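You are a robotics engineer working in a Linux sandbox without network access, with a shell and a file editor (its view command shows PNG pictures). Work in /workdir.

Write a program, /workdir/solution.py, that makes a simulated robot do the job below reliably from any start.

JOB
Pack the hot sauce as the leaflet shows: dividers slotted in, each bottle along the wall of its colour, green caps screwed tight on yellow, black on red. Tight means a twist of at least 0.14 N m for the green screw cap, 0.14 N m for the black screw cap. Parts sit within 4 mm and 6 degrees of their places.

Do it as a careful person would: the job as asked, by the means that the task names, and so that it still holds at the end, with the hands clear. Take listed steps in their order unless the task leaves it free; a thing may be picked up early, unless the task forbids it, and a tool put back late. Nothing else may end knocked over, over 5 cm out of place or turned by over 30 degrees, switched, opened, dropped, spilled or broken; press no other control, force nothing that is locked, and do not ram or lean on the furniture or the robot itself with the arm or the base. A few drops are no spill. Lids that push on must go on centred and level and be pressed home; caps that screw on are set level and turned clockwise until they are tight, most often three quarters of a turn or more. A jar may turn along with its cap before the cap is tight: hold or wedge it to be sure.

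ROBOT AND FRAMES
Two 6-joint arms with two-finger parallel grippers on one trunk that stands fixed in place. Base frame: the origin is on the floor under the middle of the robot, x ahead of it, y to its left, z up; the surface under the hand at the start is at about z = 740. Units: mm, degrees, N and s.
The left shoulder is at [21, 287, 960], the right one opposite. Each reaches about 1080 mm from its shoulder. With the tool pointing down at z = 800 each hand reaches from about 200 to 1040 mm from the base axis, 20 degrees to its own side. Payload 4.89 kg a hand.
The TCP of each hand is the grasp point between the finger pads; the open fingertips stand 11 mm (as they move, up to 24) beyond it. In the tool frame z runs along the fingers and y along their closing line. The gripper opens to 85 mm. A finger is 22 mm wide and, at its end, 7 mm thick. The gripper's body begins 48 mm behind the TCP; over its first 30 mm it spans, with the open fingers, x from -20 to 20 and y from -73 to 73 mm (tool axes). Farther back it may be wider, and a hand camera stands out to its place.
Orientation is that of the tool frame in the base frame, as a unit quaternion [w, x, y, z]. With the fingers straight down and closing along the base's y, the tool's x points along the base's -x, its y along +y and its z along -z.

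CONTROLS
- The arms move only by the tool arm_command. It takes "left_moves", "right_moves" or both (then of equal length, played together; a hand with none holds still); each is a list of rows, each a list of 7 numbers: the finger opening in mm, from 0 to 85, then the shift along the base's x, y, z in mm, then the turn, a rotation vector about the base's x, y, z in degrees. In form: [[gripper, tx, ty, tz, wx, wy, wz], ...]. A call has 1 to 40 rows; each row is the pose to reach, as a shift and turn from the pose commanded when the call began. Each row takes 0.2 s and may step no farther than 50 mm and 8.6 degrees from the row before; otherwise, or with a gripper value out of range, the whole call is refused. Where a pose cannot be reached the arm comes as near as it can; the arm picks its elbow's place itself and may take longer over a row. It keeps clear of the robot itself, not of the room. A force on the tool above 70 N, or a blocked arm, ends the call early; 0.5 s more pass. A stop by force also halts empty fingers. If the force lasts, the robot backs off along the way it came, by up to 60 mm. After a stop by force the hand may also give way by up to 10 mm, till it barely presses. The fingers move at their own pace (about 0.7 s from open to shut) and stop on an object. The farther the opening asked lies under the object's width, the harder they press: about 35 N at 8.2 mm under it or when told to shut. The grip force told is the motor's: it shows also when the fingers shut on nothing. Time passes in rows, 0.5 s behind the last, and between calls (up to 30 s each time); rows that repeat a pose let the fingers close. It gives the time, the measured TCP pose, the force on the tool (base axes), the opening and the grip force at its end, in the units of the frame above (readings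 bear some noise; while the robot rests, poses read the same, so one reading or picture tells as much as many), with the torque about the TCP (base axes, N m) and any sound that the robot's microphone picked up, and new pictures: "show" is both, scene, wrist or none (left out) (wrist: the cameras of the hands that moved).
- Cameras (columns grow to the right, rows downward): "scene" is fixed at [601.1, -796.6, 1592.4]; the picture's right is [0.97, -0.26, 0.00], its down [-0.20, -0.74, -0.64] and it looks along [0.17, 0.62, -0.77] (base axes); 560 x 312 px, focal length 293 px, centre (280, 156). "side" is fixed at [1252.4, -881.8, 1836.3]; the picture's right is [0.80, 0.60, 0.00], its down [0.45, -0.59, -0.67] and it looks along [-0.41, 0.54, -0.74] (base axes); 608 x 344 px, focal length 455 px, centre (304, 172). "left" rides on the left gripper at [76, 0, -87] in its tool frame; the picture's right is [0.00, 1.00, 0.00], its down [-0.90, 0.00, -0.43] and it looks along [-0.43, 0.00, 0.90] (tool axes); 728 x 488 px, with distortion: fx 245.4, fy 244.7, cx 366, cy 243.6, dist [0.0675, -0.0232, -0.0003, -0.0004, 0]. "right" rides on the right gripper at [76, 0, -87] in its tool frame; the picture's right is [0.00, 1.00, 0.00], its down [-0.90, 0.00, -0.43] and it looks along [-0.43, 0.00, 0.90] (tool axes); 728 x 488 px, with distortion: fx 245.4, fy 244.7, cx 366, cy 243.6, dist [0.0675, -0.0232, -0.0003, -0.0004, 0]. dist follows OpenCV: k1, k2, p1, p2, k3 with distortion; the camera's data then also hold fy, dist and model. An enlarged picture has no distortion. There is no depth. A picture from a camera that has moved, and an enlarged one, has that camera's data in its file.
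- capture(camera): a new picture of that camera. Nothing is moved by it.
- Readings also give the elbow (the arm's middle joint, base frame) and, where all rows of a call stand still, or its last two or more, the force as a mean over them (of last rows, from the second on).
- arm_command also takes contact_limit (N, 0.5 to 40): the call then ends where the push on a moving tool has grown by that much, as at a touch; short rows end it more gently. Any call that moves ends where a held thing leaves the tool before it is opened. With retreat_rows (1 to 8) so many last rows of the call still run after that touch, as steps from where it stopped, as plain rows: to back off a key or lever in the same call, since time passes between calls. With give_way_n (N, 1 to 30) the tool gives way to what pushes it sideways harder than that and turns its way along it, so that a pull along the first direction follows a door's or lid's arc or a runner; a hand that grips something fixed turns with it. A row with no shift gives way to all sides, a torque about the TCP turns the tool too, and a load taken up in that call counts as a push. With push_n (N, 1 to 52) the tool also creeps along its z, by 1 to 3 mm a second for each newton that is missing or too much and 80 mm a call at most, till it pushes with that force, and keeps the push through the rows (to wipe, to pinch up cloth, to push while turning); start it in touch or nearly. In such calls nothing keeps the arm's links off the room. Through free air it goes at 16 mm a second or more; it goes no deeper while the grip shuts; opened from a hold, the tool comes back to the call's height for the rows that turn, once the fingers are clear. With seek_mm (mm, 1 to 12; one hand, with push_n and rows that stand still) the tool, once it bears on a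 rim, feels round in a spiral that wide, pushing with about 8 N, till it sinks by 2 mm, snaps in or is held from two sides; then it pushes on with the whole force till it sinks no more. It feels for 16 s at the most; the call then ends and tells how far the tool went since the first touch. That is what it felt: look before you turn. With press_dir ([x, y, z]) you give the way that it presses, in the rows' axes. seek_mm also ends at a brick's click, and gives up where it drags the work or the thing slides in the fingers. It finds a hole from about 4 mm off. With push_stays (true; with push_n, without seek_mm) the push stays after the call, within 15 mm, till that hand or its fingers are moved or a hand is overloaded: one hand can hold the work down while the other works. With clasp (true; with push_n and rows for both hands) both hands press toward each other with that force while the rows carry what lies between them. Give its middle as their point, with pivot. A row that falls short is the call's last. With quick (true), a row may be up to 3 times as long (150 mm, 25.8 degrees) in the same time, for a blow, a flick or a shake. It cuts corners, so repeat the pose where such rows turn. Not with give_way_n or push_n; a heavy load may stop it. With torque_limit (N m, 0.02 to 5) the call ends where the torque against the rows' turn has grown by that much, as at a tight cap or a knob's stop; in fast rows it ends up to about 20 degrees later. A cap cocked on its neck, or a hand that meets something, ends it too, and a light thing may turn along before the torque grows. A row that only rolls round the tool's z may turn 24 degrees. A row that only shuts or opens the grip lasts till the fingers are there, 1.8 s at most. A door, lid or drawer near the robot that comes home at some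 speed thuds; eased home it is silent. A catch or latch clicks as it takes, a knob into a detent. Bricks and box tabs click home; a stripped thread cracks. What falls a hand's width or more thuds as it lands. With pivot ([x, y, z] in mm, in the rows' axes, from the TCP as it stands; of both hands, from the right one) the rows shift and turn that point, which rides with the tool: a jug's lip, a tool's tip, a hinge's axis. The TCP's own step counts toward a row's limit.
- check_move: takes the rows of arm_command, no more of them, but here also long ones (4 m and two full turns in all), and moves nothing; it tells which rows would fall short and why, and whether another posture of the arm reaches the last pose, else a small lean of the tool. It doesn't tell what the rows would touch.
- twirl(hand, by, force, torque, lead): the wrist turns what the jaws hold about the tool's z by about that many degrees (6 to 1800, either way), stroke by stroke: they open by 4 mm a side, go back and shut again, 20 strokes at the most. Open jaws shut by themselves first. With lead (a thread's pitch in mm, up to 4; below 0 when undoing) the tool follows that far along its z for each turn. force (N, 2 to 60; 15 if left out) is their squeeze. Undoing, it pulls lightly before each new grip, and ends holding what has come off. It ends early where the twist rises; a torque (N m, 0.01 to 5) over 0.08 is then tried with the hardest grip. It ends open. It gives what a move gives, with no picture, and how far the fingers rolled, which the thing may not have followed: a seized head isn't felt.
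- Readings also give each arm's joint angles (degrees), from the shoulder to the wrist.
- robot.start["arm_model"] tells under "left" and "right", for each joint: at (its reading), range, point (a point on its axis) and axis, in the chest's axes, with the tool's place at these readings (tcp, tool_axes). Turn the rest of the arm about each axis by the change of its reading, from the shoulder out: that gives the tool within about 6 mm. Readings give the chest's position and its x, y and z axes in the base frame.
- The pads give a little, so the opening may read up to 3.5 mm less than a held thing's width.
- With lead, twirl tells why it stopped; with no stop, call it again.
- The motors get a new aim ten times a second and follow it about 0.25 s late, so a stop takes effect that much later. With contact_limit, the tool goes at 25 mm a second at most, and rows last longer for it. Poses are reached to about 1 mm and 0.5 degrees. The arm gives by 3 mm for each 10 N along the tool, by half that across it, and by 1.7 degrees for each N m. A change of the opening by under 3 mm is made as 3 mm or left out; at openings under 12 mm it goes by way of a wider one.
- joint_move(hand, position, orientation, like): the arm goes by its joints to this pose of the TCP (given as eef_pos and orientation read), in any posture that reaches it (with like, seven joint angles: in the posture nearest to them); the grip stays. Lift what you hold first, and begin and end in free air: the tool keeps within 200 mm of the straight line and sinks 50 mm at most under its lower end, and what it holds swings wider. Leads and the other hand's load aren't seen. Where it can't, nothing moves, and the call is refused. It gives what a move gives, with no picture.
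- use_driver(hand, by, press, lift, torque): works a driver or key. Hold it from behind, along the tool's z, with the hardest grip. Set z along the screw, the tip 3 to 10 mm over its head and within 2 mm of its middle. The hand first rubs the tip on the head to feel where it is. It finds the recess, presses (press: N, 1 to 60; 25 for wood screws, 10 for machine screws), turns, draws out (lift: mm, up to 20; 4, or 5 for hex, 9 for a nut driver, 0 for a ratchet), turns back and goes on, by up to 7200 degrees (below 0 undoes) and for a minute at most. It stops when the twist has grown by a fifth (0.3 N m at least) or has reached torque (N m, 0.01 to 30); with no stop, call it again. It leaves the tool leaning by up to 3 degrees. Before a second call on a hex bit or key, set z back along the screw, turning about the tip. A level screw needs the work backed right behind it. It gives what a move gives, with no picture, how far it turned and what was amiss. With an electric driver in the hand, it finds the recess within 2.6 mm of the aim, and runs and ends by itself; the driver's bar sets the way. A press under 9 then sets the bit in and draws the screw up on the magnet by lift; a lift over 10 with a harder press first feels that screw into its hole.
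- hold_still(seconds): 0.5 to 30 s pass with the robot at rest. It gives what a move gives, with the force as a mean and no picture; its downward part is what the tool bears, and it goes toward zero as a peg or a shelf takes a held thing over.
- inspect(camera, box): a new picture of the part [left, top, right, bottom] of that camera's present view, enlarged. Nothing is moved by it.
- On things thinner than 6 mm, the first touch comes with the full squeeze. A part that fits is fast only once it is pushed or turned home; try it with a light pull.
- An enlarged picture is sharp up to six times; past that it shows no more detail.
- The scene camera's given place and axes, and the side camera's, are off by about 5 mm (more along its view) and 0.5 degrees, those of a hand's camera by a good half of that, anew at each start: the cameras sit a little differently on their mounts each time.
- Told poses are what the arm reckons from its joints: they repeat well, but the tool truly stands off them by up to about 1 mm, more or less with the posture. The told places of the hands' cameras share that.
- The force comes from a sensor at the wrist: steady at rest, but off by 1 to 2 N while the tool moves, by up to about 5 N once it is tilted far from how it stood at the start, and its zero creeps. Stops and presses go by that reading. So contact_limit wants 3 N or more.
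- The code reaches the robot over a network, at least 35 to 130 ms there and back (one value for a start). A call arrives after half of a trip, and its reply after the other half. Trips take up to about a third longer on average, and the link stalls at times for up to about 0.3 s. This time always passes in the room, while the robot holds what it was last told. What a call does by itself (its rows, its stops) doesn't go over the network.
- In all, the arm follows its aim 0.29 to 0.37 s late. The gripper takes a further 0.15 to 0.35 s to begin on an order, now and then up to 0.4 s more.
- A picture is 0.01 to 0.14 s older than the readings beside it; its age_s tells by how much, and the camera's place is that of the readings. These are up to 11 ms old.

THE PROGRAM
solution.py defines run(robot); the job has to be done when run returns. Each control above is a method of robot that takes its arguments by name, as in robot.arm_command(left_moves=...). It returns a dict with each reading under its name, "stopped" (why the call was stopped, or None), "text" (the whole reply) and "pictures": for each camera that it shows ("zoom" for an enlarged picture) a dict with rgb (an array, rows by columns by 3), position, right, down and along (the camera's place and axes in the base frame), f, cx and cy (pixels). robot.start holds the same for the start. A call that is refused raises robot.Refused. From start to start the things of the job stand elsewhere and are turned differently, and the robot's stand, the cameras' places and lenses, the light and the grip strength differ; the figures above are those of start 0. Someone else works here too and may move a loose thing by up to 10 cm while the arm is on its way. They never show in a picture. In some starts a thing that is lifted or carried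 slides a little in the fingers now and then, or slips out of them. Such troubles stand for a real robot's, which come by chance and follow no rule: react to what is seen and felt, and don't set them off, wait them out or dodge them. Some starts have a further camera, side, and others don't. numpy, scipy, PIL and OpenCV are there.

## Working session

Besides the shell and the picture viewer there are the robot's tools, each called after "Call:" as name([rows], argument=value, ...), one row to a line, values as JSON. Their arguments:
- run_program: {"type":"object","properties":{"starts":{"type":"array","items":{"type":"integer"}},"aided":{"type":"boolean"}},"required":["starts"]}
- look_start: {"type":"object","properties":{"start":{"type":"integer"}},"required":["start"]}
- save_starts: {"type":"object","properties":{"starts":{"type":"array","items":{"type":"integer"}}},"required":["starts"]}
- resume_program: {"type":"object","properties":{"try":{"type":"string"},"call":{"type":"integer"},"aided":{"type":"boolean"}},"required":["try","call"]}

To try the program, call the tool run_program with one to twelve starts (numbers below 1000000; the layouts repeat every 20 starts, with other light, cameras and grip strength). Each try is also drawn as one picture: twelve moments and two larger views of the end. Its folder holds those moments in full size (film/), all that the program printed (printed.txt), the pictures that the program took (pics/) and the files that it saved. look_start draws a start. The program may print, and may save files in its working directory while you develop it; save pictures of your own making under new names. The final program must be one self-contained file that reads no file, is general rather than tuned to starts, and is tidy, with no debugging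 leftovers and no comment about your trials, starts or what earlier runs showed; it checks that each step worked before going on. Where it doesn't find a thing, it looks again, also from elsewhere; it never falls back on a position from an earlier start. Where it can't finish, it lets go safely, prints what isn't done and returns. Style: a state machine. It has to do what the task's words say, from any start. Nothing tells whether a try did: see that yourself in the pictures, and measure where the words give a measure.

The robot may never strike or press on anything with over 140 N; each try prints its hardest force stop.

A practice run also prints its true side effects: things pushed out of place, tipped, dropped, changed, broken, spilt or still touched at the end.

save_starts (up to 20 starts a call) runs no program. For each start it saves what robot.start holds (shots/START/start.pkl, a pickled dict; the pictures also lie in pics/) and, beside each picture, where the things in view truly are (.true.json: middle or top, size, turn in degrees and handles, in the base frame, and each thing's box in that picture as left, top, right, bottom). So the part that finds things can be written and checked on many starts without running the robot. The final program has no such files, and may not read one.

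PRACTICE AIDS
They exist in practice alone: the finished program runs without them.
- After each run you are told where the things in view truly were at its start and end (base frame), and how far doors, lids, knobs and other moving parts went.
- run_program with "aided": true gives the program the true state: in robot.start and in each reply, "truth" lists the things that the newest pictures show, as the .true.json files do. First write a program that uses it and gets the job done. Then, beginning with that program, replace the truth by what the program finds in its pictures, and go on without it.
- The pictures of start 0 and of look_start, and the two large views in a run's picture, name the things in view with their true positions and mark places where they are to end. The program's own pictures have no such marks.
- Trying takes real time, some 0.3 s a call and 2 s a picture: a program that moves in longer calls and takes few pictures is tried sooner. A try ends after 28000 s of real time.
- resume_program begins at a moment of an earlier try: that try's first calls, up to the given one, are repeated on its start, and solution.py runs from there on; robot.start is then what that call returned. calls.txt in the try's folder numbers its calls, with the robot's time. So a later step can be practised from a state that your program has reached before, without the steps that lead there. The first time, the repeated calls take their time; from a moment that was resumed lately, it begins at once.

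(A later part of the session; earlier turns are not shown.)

Call:
run_program(starts=[0,1,2,3], aided=true)

```text
start 0: the program ran to its end; ended at 482 s after 307 calls; force stops 0; side effects: none; picture: runs/012_start0/film.png
truly, at the start (base frame, mm): sauce carton middle [729.0, -67.0, 777.0], turned -143.0 degrees; long divider middle [857.0, 250.0, 776.0], turned -90.0 degrees; short divider middle [815.0, 250.0, 776.0], turned -90.0 degrees; short divider middle [773.0, 250.0, 776.0], turned -90.0 degrees; yellow sauce bottle middle [604.0, -472.0, 810.0], turned -11.0 degrees; yellow sauce bottle middle [681.0, -263.0, 810.0], turned 41.0 degrees; yellow sauce bottle middle [568.0, -271.0, 810.0], turned -158.0 degrees; red sauce bottle middle [875.0, -340.0, 810.0], turned -100.0 degrees; red sauce bottle middle [887.0, -50.0, 810.0], turned -71.0 degrees; red sauce bottle middle [858.0, -467.0, 810.0], turned -93.0 degrees; green screw cap middle [616.0, 167.0, 748.0], turned -174.0 degrees; green screw cap middle [523.0, -184.0, 748.0], turned -161.0 degrees; green screw cap middle [674.0, 270.0, 748.0], turned 42.0 degrees; black screw cap middle [787.0, 125.0, 748.0], turned -169.0 degrees; black screw cap middle [812.0, -567.0, 748.0], turned 11.0 degrees; black screw cap middle [616.0, 98.0, 748.0], turned -119.0 degrees
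truly, at the end (base frame, mm): sauce carton middle [730.0, -67.0, 777.0], turned -143.0 degrees; long divider middle [730.0, -67.0, 779.0], turned -143.0 degrees; short divider middle [750.0, -52.0, 779.0], turned -53.0 degrees; short divider middle [709.0, -82.0, 779.0], turned -53.0 degrees; yellow sauce bottle middle [754.0, -16.0, 817.0], turned -12.0 degrees; yellow sauce bottle middle [714.0, -47.0, 817.0], turned 39.0 degrees; yellow sauce bottle middle [675.0, -76.0, 817.0], turned -162.0 degrees; red sauce bottle middle [786.0, -56.0, 817.0], turned -101.0 degrees; red sauce bottle middle [887.0, -50.0, 810.0], turned -71.0 degrees; red sauce bottle middle [703.0, -117.0, 817.0], turned -95.0 degrees; green screw cap middle [714.0, -47.0, 884.0], turned 20.0 degrees; green screw cap middle [675.0, -76.0, 884.0], turned 78.0 degrees; green screw cap middle [674.0, 270.0, 748.0], turned 42.0 degrees; black screw cap middle [786.0, -56.0, 884.0], turned 126.0 degrees; black screw cap middle [703.0, -117.0, 884.0], turned -114.0 degrees; black screw cap middle [754.0, -16.0, 884.0], turned 121.0 degrees
 op 45.6 0.2 j6 11.9 t 442.6 
r [ 523. -184.  880.] at [523.1, -183.9, 880.3] F [0.3, -0.4, 0.8] T [0.06, 0.04, 0.01] op 45.6 0.0 j6 11.8 t 444.3 
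r [ 523. -184.  795.] at [523.4, -183.5, 795.5] F [0.9, 0.0, 0.6] T [0.0, 0.13, 0.02] op 45.6 0.1 j6 11.8 t 446.4 
r [ 523.  -184.   766.6] at [523.1, -183.7, 767.0] F [0.6, -0.1, 0.3] T [0.02, 0.09, 0.02] op 45.6 0.1 j6 11.8 t 448.3 
r [ 523.  -184.   766.6] at [523.1, -183.7, 766.9] F [0.2, -0.1, 0.8] T [0.01, 0.04, 0.02] op 29.1 34.5 j6 11.8 t 450.4 
@@ grip cap off [ 0.1  0.6 17.9] tilt 0 [740.0, 757.0] op 29.1 34.5 t 450.4
r [ 523. -184.  960.] at [523.0, -183.6, 960.2] F [0.4, 0.0, -0.2] T [0.0, 0.06, -0.01] op 29.1 35.1 j6 11.9 t 452.2 
r [ 598.  -130.7  960. ] at [597.9, -130.3, 960.5] F [0.2, -0.2, -0.2] T [0.03, 0.04, 0.0] op 29.1 35.0 j6 -74.0 t 455.3 
r [672.9 -77.3 960. ] at [672.9, -76.7, 960.7] F [-0.2, -0.1, 0.0] T [0.0, -0.03, 0.0] op 29.1 34.4 j6 -160.4 t 458.9 
@@ over cap off [ 0.   0.2 18.7] tilt 0 [934.0, 951.0] op 29.1 34.4 t 458.9
r [674. -77. 925.] at [673.9, -77.1, 925.1] F [0.5, -0.1, 0.6] T [0.02, 0.09, 0.01] op 29.1 34.8 j6 -160.4 t 460.2 
r [674. -77. 890.] at [673.8, -76.4, 904.7] F [-0.1, -0.1, 1.0] T [0.03, 0.04, 0.01] op 29.1 34.7 j6 -160.4 t 462.6 stopped in row 9 (right hand): the force on the tool changed by as much as was asked; the commanded pose now lies on the row's line, as far along as the tool got
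@@ on at 904.7
r [673.8 -76.4 904.7] at [674.6, -76.3, 902.0] F [-1.3, -0.6, 8.8] T [-0.01, 0.11, 0.04] op 29.1 35.0 j6 139.0 t 466.5 
@@ turned 902.0 None
r [674.6 -76.3 902. ] at [674.6, -76.3, 902.0] F [0.2, 0.0, 0.5] T [0.01, 0.02, 0.02] op 38.4 0.1 j6 139.2 t 468.3 
r [674.6 -76.3 960. ] at [674.0, -76.6, 956.3] F [0.5, -0.3, -0.1] T [0.04, 0.06, -0.01] op 38.4 0.1 j6 139.1 t 469.5 
r still at [674.2, -76.5, 956.2] F [0.7, -0.6, -0.1] T [0.07, 0.09, -0.01] op 38.4 0.1 j6 139.1 t 470.5 
r [674.2 -76.5 975. ] at [673.9, -76.6, 974.6] F [0.6, -0.1, -0.5] T [0.0, 0.1, -0.02] op 38.4 0.0 j6 139.1 t 471.5 
r [ 450. -420. 1000.] at [450.0, -420.6, 999.2] F [0.7, 0.4, -0.1] T [-0.05, 0.12, 0.0] op 45.6 0.0 j6 -19.8 t 475.7 
l [ 450.  420. 1130.] at [449.7, 419.5, 1129.7] F [-0.5, -0.7, -0.4] T [0.13, -0.08, -0.01] op 45.3 0.2 j6 -19.6 t 477.2 
r [ 450. -420. 1130.] at [449.8, -420.2, 1130.0] F [0.9, -0.2, -0.7] T [0.03, 0.12, -0.01] op 45.6 0.1 j6 -19.8 t 478.8 
r [ 620. -140. 1130.] at [619.8, -139.8, 1129.6] F [0.5, -0.2, 0.1] T [0.02, 0.06, 0.01] op 85.2 0.1 j6 14.6 t 481.5

start 1: the program ran to its end; ended at 522 s after 344 calls; force stops 0; side effects: none; picture: runs/012_start1/film.png
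truly, at the start (base frame, mm): sauce carton middle [680.0, -54.0, 777.0], turned -98.0 degrees; long divider middle [757.0, 300.0, 776.0], turned -90.0 degrees; short divider middle [715.0, 300.0, 776.0], turned -90.0 degrees; short divider middle [673.0, 300.0, 776.0], turned -90.0 degrees; yellow sauce bottle middle [761.0, -420.0, 810.0], turned -45.0 degrees; yellow sauce bottle middle [451.0, -190.0, 810.0], turned -172.0 degrees; yellow sauce bottle middle [789.0, -203.0, 810.0], turned 4.0 degrees; red sauce bottle middle [893.0, -288.0, 810.0], turned -126.0 degrees; red sauce bottle middle [534.0, -230.0, 810.0], turned 50.0 degrees; red sauce bottle middle [789.0, -308.0, 810.0], turned 128.0 degrees; green screw cap middle [454.0, 51.0, 748.0], turned -88.0 degrees; green screw cap middle [681.0, -507.0, 748.0], turned 58.0 degrees; green screw cap middle [513.0, 153.0, 748.0], turned 160.0 degrees; black screw cap middle [604.0, 271.0, 748.0], turned -107.0 degrees; black screw cap middle [699.0, -221.0, 748.0], turned -90.0 degrees; black screw cap middle [548.0, 267.0, 748.0], turned -96.0 degrees
truly, at the end (base frame, mm): sauce carton middle [681.0, -54.0, 777.0], turned -98.0 degrees; long divider middle [681.0, -55.0, 779.0], turned -99.0 degrees; short divider middle [685.0, -30.0, 779.0], turned -9.0 degrees; short divider middle [678.0, -79.0, 779.0], turned -8.0 degrees; yellow sauce bottle middle [665.0, -1.0, 817.0], turned -56.0 degrees; yellow sauce bottle middle [657.0, -50.0, 817.0], turned -179.0 degrees; yellow sauce bottle middle [648.0, -102.0, 817.0], turned 2.0 degrees; red sauce bottle middle [713.0, -8.0, 817.0], turned -129.0 degrees; red sauce bottle middle [708.0, -59.0, 817.0], turned 46.0 degrees; red sauce bottle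 middle [699.0, -109.0, 817.0], turned 123.0 degrees; green screw cap middle [665.0, -1.0, 884.0], turned 107.0 degrees; green screw cap middle [657.0, -50.0, 884.0], turned -61.0 degrees; green screw cap middle [648.0, -102.0, 884.0], turned 37.0 degrees; black screw cap middle [713.0, -8.0, 884.0], turned 88.0 degrees; black screw cap middle [708.0, -59.0, 884.0], turned 67.0 degrees; black screw cap middle [699.0, -109.0, 884.0], turned 93.0 degrees
.1 j6 41.7 t 483.3 
r [513. 153. 880.] at [512.7, 153.1, 879.6] F [1.2, -0.3, 0.0] T [0.07, 0.17, 0.01] op 45.2 0.1 j6 41.7 t 485.0 
r [513. 153. 795.] at [512.7, 152.7, 794.8] F [0.4, 1.3, 0.3] T [-0.15, 0.06, 0.02] op 45.2 0.0 j6 41.7 t 487.0 
r [513.  153.  766.6] at [512.8, 153.0, 766.2] F [0.9, 0.6, 0.5] T [-0.06, 0.14, 0.03] op 45.2 0.1 j6 41.7 t 488.9 
r [513.  153.  766.6] at [512.8, 153.0, 766.4] F [0.5, 0.2, 0.1] T [0.0, 0.08, 0.01] op 29.0 42.0 j6 41.6 t 490.8 
@@ grip cap off [-0.2 -0.9 17.4] tilt 0 [740.0, 757.0] op 29.0 42.0 t 490.8
r [513. 153. 960.] at [512.6, 152.8, 959.7] F [1.3, 0.6, -0.8] T [-0.07, 0.2, -0.01] op 29.0 42.2 j6 41.6 t 492.6 
r [580.3  26.  960. ] at [580.1, 26.1, 959.5] F [0.5, 0.4, -0.2] T [-0.04, 0.08, -0.01] op 29.0 41.9 j6 -58.9 t 495.7 
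r [ 647.7 -101.   960. ] at [647.7, -101.6, 959.6] F [-0.8, 0.5, -0.6] T [-0.05, -0.1, 0.01] op 29.0 41.7 j6 -160.5 t 499.2 
@@ over cap off [ 0.3  0.4 17.6] tilt 0 [933.0, 950.0] op 29.0 41.7 t 499.2
r [ 647.7 -101.   925. ] at [647.4, -101.5, 924.8] F [0.6, 0.2, -0.3] T [0.0, 0.1, 0.02] op 29.0 41.8 j6 -160.4 t 500.4 
r [ 647.7 -101.   890. ] at [647.8, -101.4, 904.2] F [0.3, 0.1, 0.7] T [-0.02, 0.08, 0.02] op 29.0 41.5 j6 -160.4 t 502.9 stopped in row 9 (right hand): the force on the tool changed by as much as was asked; the commanded pose now lies on the row's line, as far along as the tool got
@@ on at 904.2
r [ 647.8 -101.4  904.2] at [648.1, -101.3, 901.6] F [-0.4, -0.9, 9.2] T [-0.15, 0.04, 0.04] op 29.0 41.6 j6 139.5 t 506.8 
@@ turned 901.6 None
r [ 648.1 -101.3  901.6] at [648.0, -101.3, 901.8] F [0.1, 0.3, -0.7] T [-0.01, 0.03, 0.01] op 38.3 0.2 j6 139.6 t 508.7 
r [ 648.1 -101.3  960. ] at [647.3, -101.2, 955.5] F [0.1, 0.4, -0.5] T [-0.03, 0.03, -0.01] op 38.3 0.0 j6 139.6 t 509.9 
r still at [647.3, -101.1, 955.2] F [0.0, 0.4, -0.7] T [-0.02, 0.0, 0.0] op 38.3 0.0 j6 139.6 t 510.9 
r [ 647.3 -101.1  975. ] at [647.4, -101.1, 974.9] F [0.4, 0.3, -0.9] T [-0.01, 0.06, -0.02] op 38.3 0.1 j6 139.6 t 511.9 
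r [ 450. -420. 1000.] at [450.1, -419.7, 999.9] F [0.9, 0.3, -0.5] T [-0.01, 0.14, 0.0] op 45.2 0.2 j6 -20.1 t 516.0 
l [ 450.  420. 1130.] at [449.9, 419.5, 1129.6] F [-0.3, -0.4, -0.1] T [0.06, -0.04, -0.01] op 45.5 0.1 j6 -19.9 t 517.5 
r [ 450. -420. 1130.] at [450.0, -419.7, 1130.1] F [0.6, 0.1, 0.1] T [0.03, 0.09, -0.02] op 45.2 0.0 j6 -20.0 t 519.0 
r [ 620. -140. 1130.] at [620.6, -139.6, 1130.3] F [0.7, 0.6, 0.2] T [-0.06, 0.1, 0.01] op 85.1 0.0 j6 14.2 t 521.8

start 2: the program ran to its end; ended at 548 s after 349 calls; force stops 0; side effects: none; picture: runs/012_start2/film.png
truly, at the start (base frame, mm): sauce carton middle [663.0, 5.0, 777.0], turned -106.0 degrees; long divider middle [807.0, 300.0, 776.0], turned -90.0 degrees; short divider middle [765.0, 300.0, 776.0], turned -90.0 degrees; short divider middle [723.0, 300.0, 776.0], turned -90.0 degrees; yellow sauce bottle middle [740.0, -266.0, 810.0], turned -159.0 degrees; yellow sauce bottle middle [532.0, -225.0, 810.0], turned -152.0 degrees; yellow sauce bottle middle [803.0, -508.0, 810.0], turned -30.0 degrees; red sauce bottle middle [829.0, -240.0, 810.0], turned -111.0 degrees; red sauce bottle middle [836.0, -125.0, 810.0], turned 41.0 degrees; red sauce bottle middle [573.0, -354.0, 810.0], turned 159.0 degrees; green screw cap middle [632.0, 368.0, 748.0], turned 55.0 degrees; green screw cap middle [660.0, -227.0, 748.0], turned 109.0 degrees; green screw cap middle [863.0, 138.0, 748.0], turned -180.0 degrees; black screw cap middle [590.0, 253.0, 748.0], turned -4.0 degrees; black screw cap middle [526.0, -127.0, 748.0], turned -135.0 degrees; black screw cap middle [587.0, 180.0, 748.0], turned 112.0 degrees
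truly, at the end (base frame, mm): sauce carton middle [664.0, 5.0, 777.0], turned -106.0 degrees; long divider middle [664.0, 4.0, 779.0], turned -106.0 degrees; short divider middle [671.0, 29.0, 779.0], turned -16.0 degrees; short divider middle [657.0, -20.0, 779.0], turned -16.0 degrees; yellow sauce bottle middle [654.0, 60.0, 817.0], turned -164.0 degrees; yellow sauce bottle middle [639.0, 12.0, 817.0], turned -154.0 degrees; yellow sauce bottle middle [625.0, -37.0, 817.0], turned -32.0 degrees; red sauce bottle middle [702.0, 48.0, 817.0], turned -112.0 degrees; red sauce bottle middle [688.0, -4.0, 817.0], turned 39.0 degrees; red sauce bottle middle [673.0, -50.0, 817.0], turned 157.0 degrees; green screw cap middle [654.0, 60.0, 884.0], turned -106.0 degrees; green screw cap middle [639.0, 12.0, 884.0], turned -4.0 degrees; green screw cap middle [625.0, -37.0, 884.0], turned 117.0 degrees; black screw cap middle [702.0, 48.0, 884.0], turned -164.0 degrees; black screw cap middle [688.0, -4.0, 884.0], turned 36.0 degrees; black screw cap middle [673.0, -50.0, 884.0], turned 55.0 degrees
op 45.1 0.2 j6 -95.7 t 507.5 
l [863. 138. 795.] at [862.5, 137.6, 795.2] F [0.0, -0.4, 0.5] T [0.06, -0.01, 0.0] op 45.1 0.0 j6 -95.7 t 509.5 
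l [863.  138.  766.6] at [862.8, 137.7, 766.6] F [0.0, -0.2, 0.6] T [0.02, -0.01, 0.02] op 45.1 0.1 j6 -95.7 t 511.5 
l [863.  138.  766.6] at [862.9, 137.7, 766.8] F [0.0, -0.3, 0.3] T [0.04, -0.01, 0.0] op 29.3 29.8 j6 -95.7 t 513.5 
@@ grip cap off [ 0.3  0.  17.8] tilt 0 [740.0, 757.0] op 29.3 29.8 t 513.5
l [863. 138. 960.] at [863.2, 137.8, 960.4] F [-0.2, -0.4, -0.3] T [0.05, -0.03, -0.01] op 29.3 30.3 j6 -95.7 t 515.3 
l [743.7  50.5 960. ] at [743.4, 50.2, 959.9] F [0.4, 0.1, -0.1] T [0.01, 0.06, 0.0] op 29.3 29.5 j6 31.1 t 519.1 
l [624.4 -37.  960. ] at [624.4, -37.5, 959.9] F [0.2, 0.1, 0.4] T [0.0, 0.04, -0.01] op 29.3 29.8 j6 159.5 t 523.2 
@@ over cap off [ 0.7 -0.1 17.9] tilt 0 [933.0, 950.0] op 29.3 29.8 t 523.2
l [624.5 -36.4 925. ] at [624.4, -36.8, 925.4] F [-0.4, -0.1, 0.3] T [0.0, -0.06, 0.0] op 29.3 29.9 j6 159.4 t 524.6 
l [624.5 -36.4 890. ] at [624.3, -36.7, 904.6] F [-0.3, 0.1, 1.5] T [0.02, -0.01, 0.0] op 29.3 29.5 j6 159.4 t 527.2 stopped in row 10 (left hand): the force on the tool changed by as much as was asked; the commanded pose now lies on the row's line, as far along as the tool got
@@ on at 904.6
l [624.3 -36.7 904.6] at [624.5, -37.2, 902.0] F [-1.0, 0.6, 9.3] T [0.09, 0.14, 0.02] op 29.3 29.9 j6 -140.2 t 531.1 
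@@ turned 902.0 None
l [624.5 -37.2 902. ] at [624.5, -37.2, 902.1] F [0.1, -0.1, 0.1] T [0.02, 0.02, -0.01] op 38.4 0.1 j6 -140.4 t 532.9 
l [624.5 -37.2 960. ] at [624.5, -37.2, 954.6] F [0.0, -0.2, -0.5] T [0.02, 0.01, -0.02] op 38.4 0.0 j6 -140.4 t 534.0 
l still at [624.5, -37.3, 954.4] F [-0.1, -0.1, -0.3] T [0.02, -0.03, -0.02] op 38.4 0.0 j6 -140.4 t 535.1 
l [624.5 -37.3 975. ] at [624.5, -37.2, 975.8] F [0.1, -0.5, -0.4] T [0.07, 0.02, -0.03] op 38.4 0.0 j6 -140.4 t 536.2 
l [537.2 191.4 987.5] at [537.0, 192.1, 988.6] F [-0.1, 0.0, 0.3] T [0.01, -0.04, 0.0] op 45.1 0.0 j6 -73.4 t 539.1 
l [ 450.  420. 1000.] at [449.6, 420.5, 1000.4] F [0.0, -0.7, 0.0] T [0.11, -0.01, 0.0] op 45.1 0.0 j6 -20.4 t 542.3 
l [ 450.  420. 1130.] at [449.7, 420.6, 1130.5] F [-0.4, 0.1, -0.4] T [-0.01, -0.06, -0.02] op 45.1 0.1 j6 -20.4 t 543.8 
r [ 450. -420. 1130.] at [449.6, -419.6, 1130.5] F [-0.4, 0.1, 0.0] T [-0.03, -0.05, -0.01] op 45.6 0.1 j6 -19.8 t 545.4 
r [ 620. -140. 1130.] at [619.4, -138.9, 1129.7] F [-0.3, -0.5, 0.3] T [0.05, -0.05, 0.0] op 85.2 0.1 j6 14.6 t 548.1

start 3: the program ran to its end; ended at 541 s after 346 calls; force stops 0; side effects: none; picture: runs/012_start3/film.png
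truly, at the start (base frame, mm): sauce carton middle [722.0, 25.0, 777.0], turned 87.0 degrees; long divider middle [807.0, 250.0, 776.0], turned -90.0 degrees; short divider middle [765.0, 250.0, 776.0], turned -90.0 degrees; short divider middle [723.0, 250.0, 776.0], turned -90.0 degrees; yellow sauce bottle middle [608.0, -221.0, 810.0], turned 57.0 degrees; yellow sauce bottle middle [773.0, -403.0, 810.0], turned -55.0 degrees; yellow sauce bottle middle [851.0, -73.0, 810.0], turned 108.0 degrees; red sauce bottle middle [686.0, -492.0, 810.0], turned 27.0 degrees; red sauce bottle middle [519.0, -97.0, 810.0], turned 24.0 degrees; red sauce bottle middle [769.0, -262.0, 810.0], turned 63.0 degrees; green screw cap middle [641.0, 213.0, 748.0], turned 118.0 degrees; green screw cap middle [500.0, -344.0, 748.0], turned 93.0 degrees; green screw cap middle [565.0, 167.0, 748.0], turned 148.0 degrees; black screw cap middle [844.0, 50.0, 748.0], turned -109.0 degrees; black screw cap middle [546.0, 35.0, 748.0], turned -122.0 degrees; black screw cap middle [590.0, 315.0, 748.0], turned 170.0 degrees
truly, at the end (base frame, mm): sauce carton middle [723.0, 25.0, 777.0], turned 87.0 degrees; long divider middle [723.0, 25.0, 779.0], turned -93.0 degrees; short divider middle [722.0, -1.0, 779.0], turned -3.0 degrees; short divider middle [725.0, 50.0, 779.0], turned -3.0 degrees; yellow sauce bottle middle [745.0, -28.0, 817.0], turned 55.0 degrees; yellow sauce bottle middle [750.0, 23.0, 817.0], turned -61.0 degrees; yellow sauce bottle middle [751.0, 73.0, 817.0], turned 105.0 degrees; red sauce bottle middle [695.0, -24.0, 817.0], turned 25.0 degrees; red sauce bottle middle [697.0, 26.0, 817.0], turned 23.0 degrees; red sauce bottle middle [701.0, 77.0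, 817.0], turned 55.0 degrees; green screw cap middle [745.0, -28.0, 884.0], turned 47.0 degrees; green screw cap middle [750.0, 23.0, 884.0], turned -19.0 degrees; green screw cap middle [751.0, 73.0, 884.0], turned -5.0 degrees; black screw cap middle [695.0, -24.0, 884.0], turned -14.0 degrees; black screw cap middle [697.0, 26.0, 884.0], turned 79.0 degrees; black screw cap middle [701.0, 77.0, 884.0], turned 12.0 degrees
, -0.07, -0.02] op 45.5 0.1 j6 9.6 t 500.9 
l [565. 167. 880.] at [564.5, 167.2, 880.0] F [-0.1, 0.3, 1.1] T [-0.05, -0.01, -0.01] op 45.5 0.0 j6 9.5 t 502.7 
l [565. 167. 795.] at [564.5, 166.2, 794.9] F [0.2, 0.7, 0.7] T [-0.12, 0.03, -0.04] op 45.5 0.1 j6 9.5 t 504.8 
l [565.  167.  766.6] at [564.6, 166.2, 766.6] F [-0.3, 0.5, 0.5] T [-0.11, -0.05, -0.02] op 45.5 0.0 j6 9.5 t 506.8 
l [565.  167.  766.6] at [564.6, 166.2, 766.6] F [-0.6, 0.9, 0.8] T [-0.17, -0.09, -0.03] op 29.2 27.6 j6 9.5 t 508.8 
@@ grip cap off [-0.4 -0.2 17.6] tilt 0 [740.0, 757.0] op 29.2 27.6 t 508.8
l [565. 167. 960.] at [564.6, 166.1, 960.3] F [-0.4, 0.5, 0.2] T [-0.1, -0.05, -0.06] op 29.2 27.5 j6 9.6 t 510.7 
l [750.1  74.6 960. ] at [749.7, 74.3, 960.1] F [-0.2, 0.7, 0.5] T [-0.14, -0.01, 0.0] op 29.2 27.8 j6 159.1 t 515.6 
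@@ over cap off [-0.4  0.7 18.1] tilt 0 [934.0, 951.0] op 29.2 27.8 t 515.6
l [750.3  73.8 925. ] at [749.7, 73.5, 924.7] F [-0.5, 0.5, 1.0] T [-0.1, -0.08, -0.01] op 29.2 27.5 j6 159.2 t 517.0 
l [750.3  73.8 890. ] at [749.9, 73.1, 904.5] F [-0.4, 0.3, 1.7] T [-0.02, -0.01, -0.04] op 29.2 27.7 j6 159.2 t 519.4 stopped in row 9 (left hand): the force on the tool changed by as much as was asked; the commanded pose now lies on the row's line, as far along as the tool got
@@ on at 904.5
l [749.9  73.1 904.5] at [750.5, 73.7, 901.7] F [-0.2, 0.3, 8.7] T [-0.15, 0.01, 0.03] op 29.2 28.1 j6 -140.4 t 524.2 
@@ turned 901.7 None
l [750.5  73.7 901.7] at [750.6, 73.7, 901.7] F [-0.1, 0.6, 0.6] T [-0.12, -0.01, 0.0] op 38.3 0.1 j6 -140.6 t 526.0 
l [750.5  73.7 960. ] at [750.3, 73.6, 955.9] F [-0.1, 0.2, 0.1] T [-0.04, -0.02, -0.02] op 38.3 0.0 j6 -140.6 t 527.1 
l still at [750.4, 73.5, 955.6] F [0.1, 0.2, -0.2] T [-0.04, 0.0, -0.01] op 38.3 0.1 j6 -140.6 t 528.2 
l [750.4  73.5 975. ] at [750.3, 73.3, 975.4] F [-0.1, 0.7, 0.3] T [-0.12, 0.0, -0.05] op 38.3 0.1 j6 -140.6 t 529.2 
l [600.2 246.8 987.5] at [599.4, 246.6, 987.4] F [0.2, 0.1, 0.5] T [-0.01, 0.03, -0.04] op 45.2 0.0 j6 -74.5 t 532.0 
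l [ 450.  420. 1000.] at [449.6, 419.7, 999.8] F [0.0, 0.1, 0.8] T [-0.02, -0.03, -0.02] op 45.2 0.1 j6 -20.1 t 535.0 
l [ 450.  420. 1130.] at [449.4, 419.4, 1130.0] F [-0.4, 0.4, 0.3] T [-0.1, -0.03, -0.04] op 45.2 0.0 j6 -20.1 t 536.5 
r [ 450. -420. 1130.] at [449.7, -420.4, 1130.1] F [0.1, 0.2, 0.0] T [-0.03, 0.01, 0.0] op 45.5 0.2 j6 -19.8 t 538.1 
r [ 620. -140. 1130.] at [619.3, -139.8, 1129.6] F [0.1, 0.0, 0.6] T [0.01, 0.01, 0.02] op 85.1 0.0 j6 14.5 t 540.9
```

```bash
cd /workdir && ls && ls runs && grep '@@' runs/012_start*/printed.txt | head -150
```

```text
aid_base.py
lib0.py
mont.py
pics
runs
shots
solution.py
start0
truth_all.py
v
002_start6
003_start6
004_start6
005_start6
006_start6
007_start6
008_start6
009_start6
010_start6
011_start6
012_start0
012_start1
012_start2
012_start3
runs/012_start0/printed.txt:@@ grip divider off [-0.   0.2 35.8] tilt 0 [744.0, 808.0] op 2.7 29.5 t 87.7
runs/012_start0/printed.txt:@@ over divider off [ 0.2  0.3 35.9] tilt 0 [822.0, 886.0] op 2.7 30.1 t 94.4
runs/012_start0/printed.txt:@@ in at 814.8
runs/012_start0/printed.txt:@@ grip divider off [ 0.3  0.4 36. ] tilt 0 [744.0, 808.0] op 2.7 29.6 t 117.9
runs/012_start0/printed.txt:@@ over divider off [-0.2 -0.5 36.3] tilt 0 [822.0, 887.0] op 2.7 30.4 t 124.4
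runs/012_start0/printed.txt:@@ in at 836.6
runs/012_start0/printed.txt:@@ grip divider off [ 0.2 -0.1 36.3] tilt 0 [744.0, 808.0] op 2.7 30.1 t 144.5
runs/012_start0/printed.txt:@@ over divider off [ 0.7 -0.2 35.6] tilt 0 [821.0, 886.0] op 2.7 29.8 t 151.2
runs/012_start0/printed.txt:@@ in at 837.1
runs/012_start0/printed.txt:@@ grip bottle off [ 0.2 -0.3 77.2] tilt 0 [740.0, 880.0] op 21.6 35.2 t 175.0
runs/012_start0/printed.txt:@@ over bottle off [ 0.2 -0.2 76.8] tilt 0 [825.0, 965.0] op 21.6 34.6 t 182.1
runs/012_start0/printed.txt:@@ in at 894.1
runs/012_start0/printed.txt:@@ far [887. -50.]
runs/012_start0/printed.txt:@@ grip bottle off [-0.9  0.  78. ] tilt 0 [740.0, 880.0] op 21.9 34.4 t 199.5
runs/012_start0/printed.txt:@@ over bottle off [-0.3 -0.4 78. ] tilt 0 [824.0, 964.0] op 21.9 35.3 t 207.0
runs/012_start0/printed.txt:@@ in at 894.7
runs/012_start0/printed.txt:@@ grip bottle off [ 0.1  0.3 77.4] tilt 0 [740.0, 880.0] op 21.6 34.9 t 223.9
runs/012_start0/printed.txt:@@ over bottle off [-0.8  0.6 77.3] tilt 0 [825.0, 965.0] op 21.6 35.5 t 232.0
runs/012_start0/printed.txt:@@ in at 894.4
runs/012_start0/printed.txt:@@ grip bottle off [-0.3  0.1 77.6] tilt 0 [740.0, 880.0] op 21.9 34.8 t 249.3
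runs/012_start0/printed.txt:@@ over bottle off [-0.1  0.4 77.3] tilt 0 [824.0, 964.0] op 21.9 34.4 t 256.0
runs/012_start0/printed.txt:@@ in at 894.6
runs/012_start0/printed.txt:@@ grip bottle off [-0.7  0.6 77.6] tilt 0 [740.0, 880.0] op 21.9 34.6 t 272.8
runs/012_start0/printed.txt:@@ over bottle off [-0.4  0.6 77.8] tilt 0 [824.0, 964.0] op 21.9 34.8 t 279.5
runs/012_start0/printed.txt:@@ in at 894.3
runs/012_start0/printed.txt:@@ grip cap off [ 0.7  0.2 18. ] tilt 0 [740.0, 757.0] op 29.7 34.9 t 304.9
runs/012_start0/printed.txt:@@ over cap off [ 0.8  0.7 18.4] tilt 0 [933.0, 950.0] op 29.7 34.6 t 314.6
runs/012_start0/printed.txt:@@ on at 904.9
runs/012_start0/printed.txt:@@ turned 901.9 None
runs/012_start0/printed.txt:@@ grip cap off [-0.8 -0.1 17.7] tilt 0 [740.0, 757.0] op 29.7 34.9 t 344.0
runs/012_start0/printed.txt:@@ over cap off [-0.6 -0.1 18.3] tilt 0 [934.0, 951.0] op 29.7 34.9 t 352.4
runs/012_start0/printed.txt:@@ on at 904.2
runs/012_start0/printed.txt:@@ turned 901.7 None
runs/012_start0/printed.txt:@@ grip cap off [-0.4 -0.3 17.6] tilt 0 [740.0, 757.0] op 29.7 35.3 t 380.1
runs/012_start0/printed.txt:@@ over cap off [-0.3 -0.1 18.4] tilt 0 [934.0, 951.0] op 29.7 35.5 t 388.6
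runs/012_start0/printed.txt:@@ on at 904.1
runs/012_start0/printed.txt:@@ turned 901.6 None
runs/012_start0/printed.txt:@@ grip cap off [-0.3 -0.3 17.8] tilt 0 [740.0, 757.0] op 29.1 34.7 t 415.1
runs/012_start0/printed.txt:@@ over cap off [-0.4 -0.  18.6] tilt 0 [934.0, 951.0] op 29.1 35.3 t 421.4
runs/012_start0/printed.txt:@@ on at 904.5
runs/012_start0/printed.txt:@@ turned 901.8 None
runs/012_start0/printed.txt:@@ grip cap off [ 0.1  0.6 17.9] tilt 0 [740.0, 757.0] op 29.1 34.5 t 450.4
runs/012_start0/printed.txt:@@ over cap off [ 0.   0.2 18.7] tilt 0 [934.0, 951.0] op 29.1 34.4 t 458.9
runs/012_start0/printed.txt:@@ on at 904.7
runs/012_start0/printed.txt:@@ turned 902.0 None
runs/012_start1/printed.txt:@@ grip divider off [-0.2 -0.1 36.1] tilt 0 [744.0, 808.0] op 2.6 37.2 t 85.1
runs/012_start1/printed.txt:@@ over divider off [-0.1  0.1 36.5] tilt 0 [822.0, 886.0] op 2.6 36.6 t 91.9
runs/012_start1/printed.txt:@@ in at 815.1
runs/012_start1/printed.txt:@@ grip divider off [ 0.1  0.2 35.5] tilt 0 [744.0, 808.0] op 2.6 36.6 t 114.2
runs/012_start1/printed.txt:@@ over divider off [ 0.4  0.1 35.1] tilt 0 [823.0, 887.0] op 2.6 36.2 t 121.2
runs/012_start1/printed.txt:@@ in at 836.8
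runs/012_start1/printed.txt:@@ grip divider off [ 0.1 -0.1 35.9] tilt 0 [744.0, 808.0] op 2.6 36.4 t 140.8
runs/012_start1/printed.txt:@@ over divider off [ 0.6  0.4 35.8] tilt 0 [822.0, 886.0] op 2.6 36.3 t 147.8
runs/012_start1/printed.txt:@@ in at 836.9
runs/012_start1/printed.txt:@@ grip bottle off [-0.   0.4 78.3] tilt 0 [740.0, 880.0] op 21.4 41.3 t 170.6
runs/012_start1/printed.txt:@@ over bottle off [-0.2 -0.5 78.1] tilt 0 [824.0, 964.0] op 21.4 41.8 t 177.8
runs/012_start1/printed.txt:@@ in at 894.9
runs/012_start1/printed.txt:@@ grip bottle off [-0.3 -0.4 77.7] tilt 0 [740.0, 880.0] op 22.1 41.7 t 194.5
runs/012_start1/printed.txt:@@ over bottle off [-0.1 -0.5 78.1] tilt 0 [824.0, 965.0] op 22.1 42.1 t 201.2
runs/012_start1/printed.txt:@@ in at 894.7
runs/012_start1/printed.txt:@@ grip bottle off [-0.4 -0.3 77.8] tilt 1 [740.0, 881.0] op 21.4 42.3 t 217.8
runs/012_start1/printed.txt:@@ over bottle off [-1.5 -0.4 78. ] tilt 1 [824.0, 965.0] op 21.4 41.7 t 224.3
runs/012_start1/printed.txt:@@ in at 894.6
runs/012_start1/printed.txt:@@ grip bottle off [-0.5 -0.8 77.8] tilt 0 [740.0, 880.0] op 22.1 42.3 t 240.6
runs/012_start1/printed.txt:@@ over bottle off [-1.3 -1.1 77.5] tilt 0 [824.0, 964.0] op 22.1 41.8 t 248.1
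runs/012_start1/printed.txt:@@ in at 894.8
runs/012_start1/printed.txt:@@ grip bottle off [ 0.1 -0.2 77.4] tilt 0 [740.0, 880.0] op 21.4 41.9 t 265.2
runs/012_start1/printed.txt:@@ over bottle off [ 0.4 -0.6 77.5] tilt 0 [824.0, 964.0] op 21.4 41.7 t 271.9
runs/012_start1/printed.txt:@@ in at 894.2
runs/012_start1/printed.txt:@@ grip bottle off [ 0.1  0.1 78.4] tilt 0 [740.0, 880.0] op 22.1 42.0 t 288.2
runs/012_start1/printed.txt:@@ over bottle off [ 0.6 -0.1 78. ] tilt 0 [824.0, 964.0] op 22.1 41.5 t 294.5
runs/012_start1/printed.txt:@@ in at 895.3
runs/012_start1/printed.txt:@@ grip cap off [-0.2  0.1 17.1] tilt 0 [740.0, 757.0] op 29.0 41.8 t 317.9
runs/012_start1/printed.txt:@@ over cap off [-0.3  0.  17.6] tilt 0 [933.0, 950.0] op 29.0 41.4 t 324.4
runs/012_start1/printed.txt:@@ on at 904.2
runs/012_start1/printed.txt:@@ turned 901.6 None
runs/012_start1/printed.txt:@@ grip cap off [-0.6 -0.5 17. ] tilt 0 [740.0, 757.0] op 29.7 42.6 t 353.2
runs/012_start1/printed.txt:@@ over cap off [-1.5  1.2 17.1] tilt 0 [933.0, 950.0] op 29.7 41.5 t 358.6
runs/012_start1/printed.txt:@@ on at 904.0
runs/012_start1/printed.txt:@@ turned 901.2 None
runs/012_start1/printed.txt:@@ grip cap off [-0.2 -0.3 17.7] tilt 0 [740.0, 757.0] op 29.0 42.2 t 385.0
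runs/012_start1/printed.txt:@@ over cap off [-0.5 -0.5 17.9] tilt 0 [933.0, 950.0] op 29.0 41.5 t 391.3
runs/012_start1/printed.txt:@@ on at 904.5
runs/012_start1/printed.txt:@@ turned 901.8 None
runs/012_start1/printed.txt:@@ grip cap off [-0.4 -0.5 17.5] tilt 0 [740.0, 757.0] op 29.7 41.4 t 420.2
runs/012_start1/printed.txt:@@ over cap off [-0.8 -0.4 17.7] tilt 0 [933.0, 950.0] op 29.7 42.3 t 426.5
runs/012_start1/printed.txt:@@ on at 904.2
runs/012_start1/printed.txt:@@ turned 901.8 None
runs/012_start1/printed.txt:@@ grip cap off [-0.4 -0.6 17.6] tilt 0 [740.0, 757.0] op 29.0 41.0 t 454.4
runs/012_start1/printed.txt:@@ over cap off [-1.3  1.  18.1] tilt 0 [933.0, 951.0] op 29.0 42.2 t 462.8
runs/012_start1/printed.txt:@@ on at 904.2
runs/012_start1/printed.txt:@@ turned 901.9 None
runs/012_start1/printed.txt:@@ grip cap off [-0.2 -0.9 17.4] tilt 0 [740.0, 757.0] op 29.0 42.0 t 490.8
runs/012_start1/printed.txt:@@ over cap off [ 0.3  0.4 17.6] tilt 0 [933.0, 950.0] op 29.0 41.7 t 499.2
runs/012_start1/printed.txt:@@ on at 904.2
runs/012_start1/printed.txt:@@ turned 901.6 None
runs/012_start2/printed.txt:@@ grip divider off [-0.1 -0.  36.2] tilt 0 [744.0, 808.0] op 2.9 24.8 t 88.8
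runs/012_start2/printed.txt:@@ over divider off [ 0.2 -0.1 36.3] tilt 0 [822.0, 886.0] op 2.9 25.0 t 95.6
runs/012_start2/printed.txt:@@ in at 815.2
runs/012_start2/printed.txt:@@ grip divider off [ 0.4 -0.1 35.8] tilt 0 [744.0, 808.0] op 2.9 24.2 t 118.5
runs/012_start2/printed.txt:@@ over divider off [ 0.4 -0.4 36. ] tilt 0 [822.0, 886.0] op 2.9 24.5 t 125.5
runs/012_start2/printed.txt:@@ in at 837.5
runs/012_start2/printed.txt:@@ grip divider off [ 0.  -0.4 36.2] tilt 0 [744.0, 808.0] op 2.9 25.1 t 145.4
runs/012_start2/printed.txt:@@ over divider off [ 0.  -0.4 36.3] tilt 0 [822.0, 887.0] op 2.9 25.0 t 152.3
runs/012_start2/printed.txt:@@ in at 836.8
runs/012_start2/printed.txt:@@ grip bottle off [-0.4 -0.1 78. ] tilt 0 [740.0, 880.0] op 22.1 29.9 t 175.3
runs/012_start2/printed.txt:@@ over bottle off [-0.3 -0.3 78.2] tilt 0 [824.0, 964.0] op 22.1 29.6 t 182.4
runs/012_start2/printed.txt:@@ in at 895.1
runs/012_start2/printed.txt:@@ grip bottle off [-0.   0.4 77.6] tilt 0 [740.0, 880.0] op 22.1 29.5 t 198.7
runs/012_start2/printed.txt:@@ over bottle off [ 0.2 -0.1 78. ] tilt 0 [824.0, 964.0] op 22.1 29.8 t 205.2
runs/012_start2/printed.txt:@@ in at 894.4
runs/012_start2/printed.txt:@@ grip bottle off [-0.3 -0.1 77.7] tilt 0 [740.0, 880.0] op 22.1 30.1 t 222.9
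runs/012_start2/printed.txt:@@ over bottle off [ 0.2 -0.  77.9] tilt 0 [824.0, 965.0] op 22.1 30.2 t 230.1
runs/012_start2/printed.txt:@@ in at 894.4
runs/012_start2/printed.txt:@@ grip bottle off [ 0.1 -0.6 77.7] tilt 0 [740.0, 880.0] op 22.1 29.8 t 247.0
runs/012_start2/printed.txt:@@ over bottle off [ 0.5 -0.2 77. ] tilt 0 [824.0, 965.0] op 22.1 29.4 t 254.3
runs/012_start2/printed.txt:@@ in at 894.4
runs/012_start2/printed.txt:@@ grip bottle off [-0.2  0.6 77.7] tilt 0 [740.0, 880.0] op 22.1 29.8 t 271.9
runs/012_start2/printed.txt:@@ over bottle off [-0.8  0.  77.6] tilt 0 [824.0, 964.0] op 22.1 29.9 t 278.8
runs/012_start2/printed.txt:@@ in at 894.6
runs/012_start2/printed.txt:@@ grip bottle off [-0.4 -0.2 77.2] tilt 0 [740.0, 880.0] op 21.6 29.6 t 297.3
runs/012_start2/printed.txt:@@ over bottle off [-0.8 -0.  77.3] tilt 0 [824.0, 965.0] op 21.6 30.4 t 305.4
runs/012_start2/printed.txt:@@ in at 894.1
runs/012_start2/printed.txt:@@ grip cap off [-0.2 -0.6 18.3] tilt 0 [740.0, 757.0] op 29.3 29.7 t 329.1
runs/012_start2/printed.txt:@@ over cap off [ 0.1  0.9 19.1] tilt 0 [933.0, 950.0] op 29.3 29.8 t 335.7
runs/012_start2/printed.txt:@@ on at 904.8
runs/012_start2/printed.txt:@@ turned 902.2 None
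runs/012_start2/printed.txt:@@ grip cap off [ 0.1  0.3 17.8] tilt 0 [740.0, 757.0] op 29.3 30.0 t 364.9
runs/012_start2/printed.txt:@@ over cap off [ 0.5  0.3 17.6] tilt 0 [933.0, 950.0] op 29.3 29.4 t 370.7
runs/012_start2/printed.txt:@@ on at 904.0
runs/012_start2/printed.txt:@@ turned 901.5 None
runs/012_start2/printed.txt:@@ MOVED black screw cap [587. 180.] [681. 160.] z 795
runs/012_start2/printed.txt:@@ grip cap off [-0.8  0.5 17.6] tilt 0 [740.0, 757.0] op 29.5 29.8 t 402.7
runs/012_start2/printed.txt:@@ over cap off [-0.3  0.6 18.2] tilt 0 [933.0, 951.0] op 29.5 29.9 t 412.6
runs/012_start2/printed.txt:@@ on at 904.3
runs/012_start2/printed.txt:@@ turned 901.5 None
runs/012_start2/printed.txt:@@ grip cap off [-0.4  0.1 17.8] tilt 0 [740.0, 757.0] op 29.3 30.1 t 440.6
runs/012_start2/printed.txt:@@ over cap off [-0.1  0.4 18.6] tilt 0 [933.0, 950.0] op 29.3 29.9 t 447.2
runs/012_start2/printed.txt:@@ on at 904.4
runs/012_start2/printed.txt:@@ turned 901.8 None
runs/012_start2/printed.txt:@@ grip cap off [-0.4 -0.7 17.9] tilt 0 [740.0, 757.0] op 29.3 29.7 t 476.4
runs/012_start2/printed.txt:@@ over cap off [ 0.3  0.1 18.4] tilt 0 [934.0, 951.0] op 29.3 29.4 t 485.1
runs/012_start2/printed.txt:@@ on at 904.7
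runs/012_start2/printed.txt:@@ turned 901.9 None
runs/012_start2/printed.txt:@@ grip cap off [ 0.3  0.  17.8] tilt 0 [740.0, 757.0] op 29.3 29.8 t 513.5
runs/012_start2/printed.txt:@@ over cap off [ 0.7 -0.1 17.9] tilt 0 [933.0, 950.0] op 29.3 29.8 t 523.2
runs/012_start2/printed.txt:@@ on at 904.6
runs/012_start2/printed.txt:@@ turned 902.0 None
runs/012_start3/printed.txt:@@ grip divider off [-0.   0.3 36.2] tilt 0 [744.0, 808.0] op 2.9 22.7 t 87.3
runs/012_start3/printed.txt:@@ over divider off [-0.4 -0.3 35.9] tilt 0 [822.0, 886.0] op 2.9 23.4 t 93.7
```

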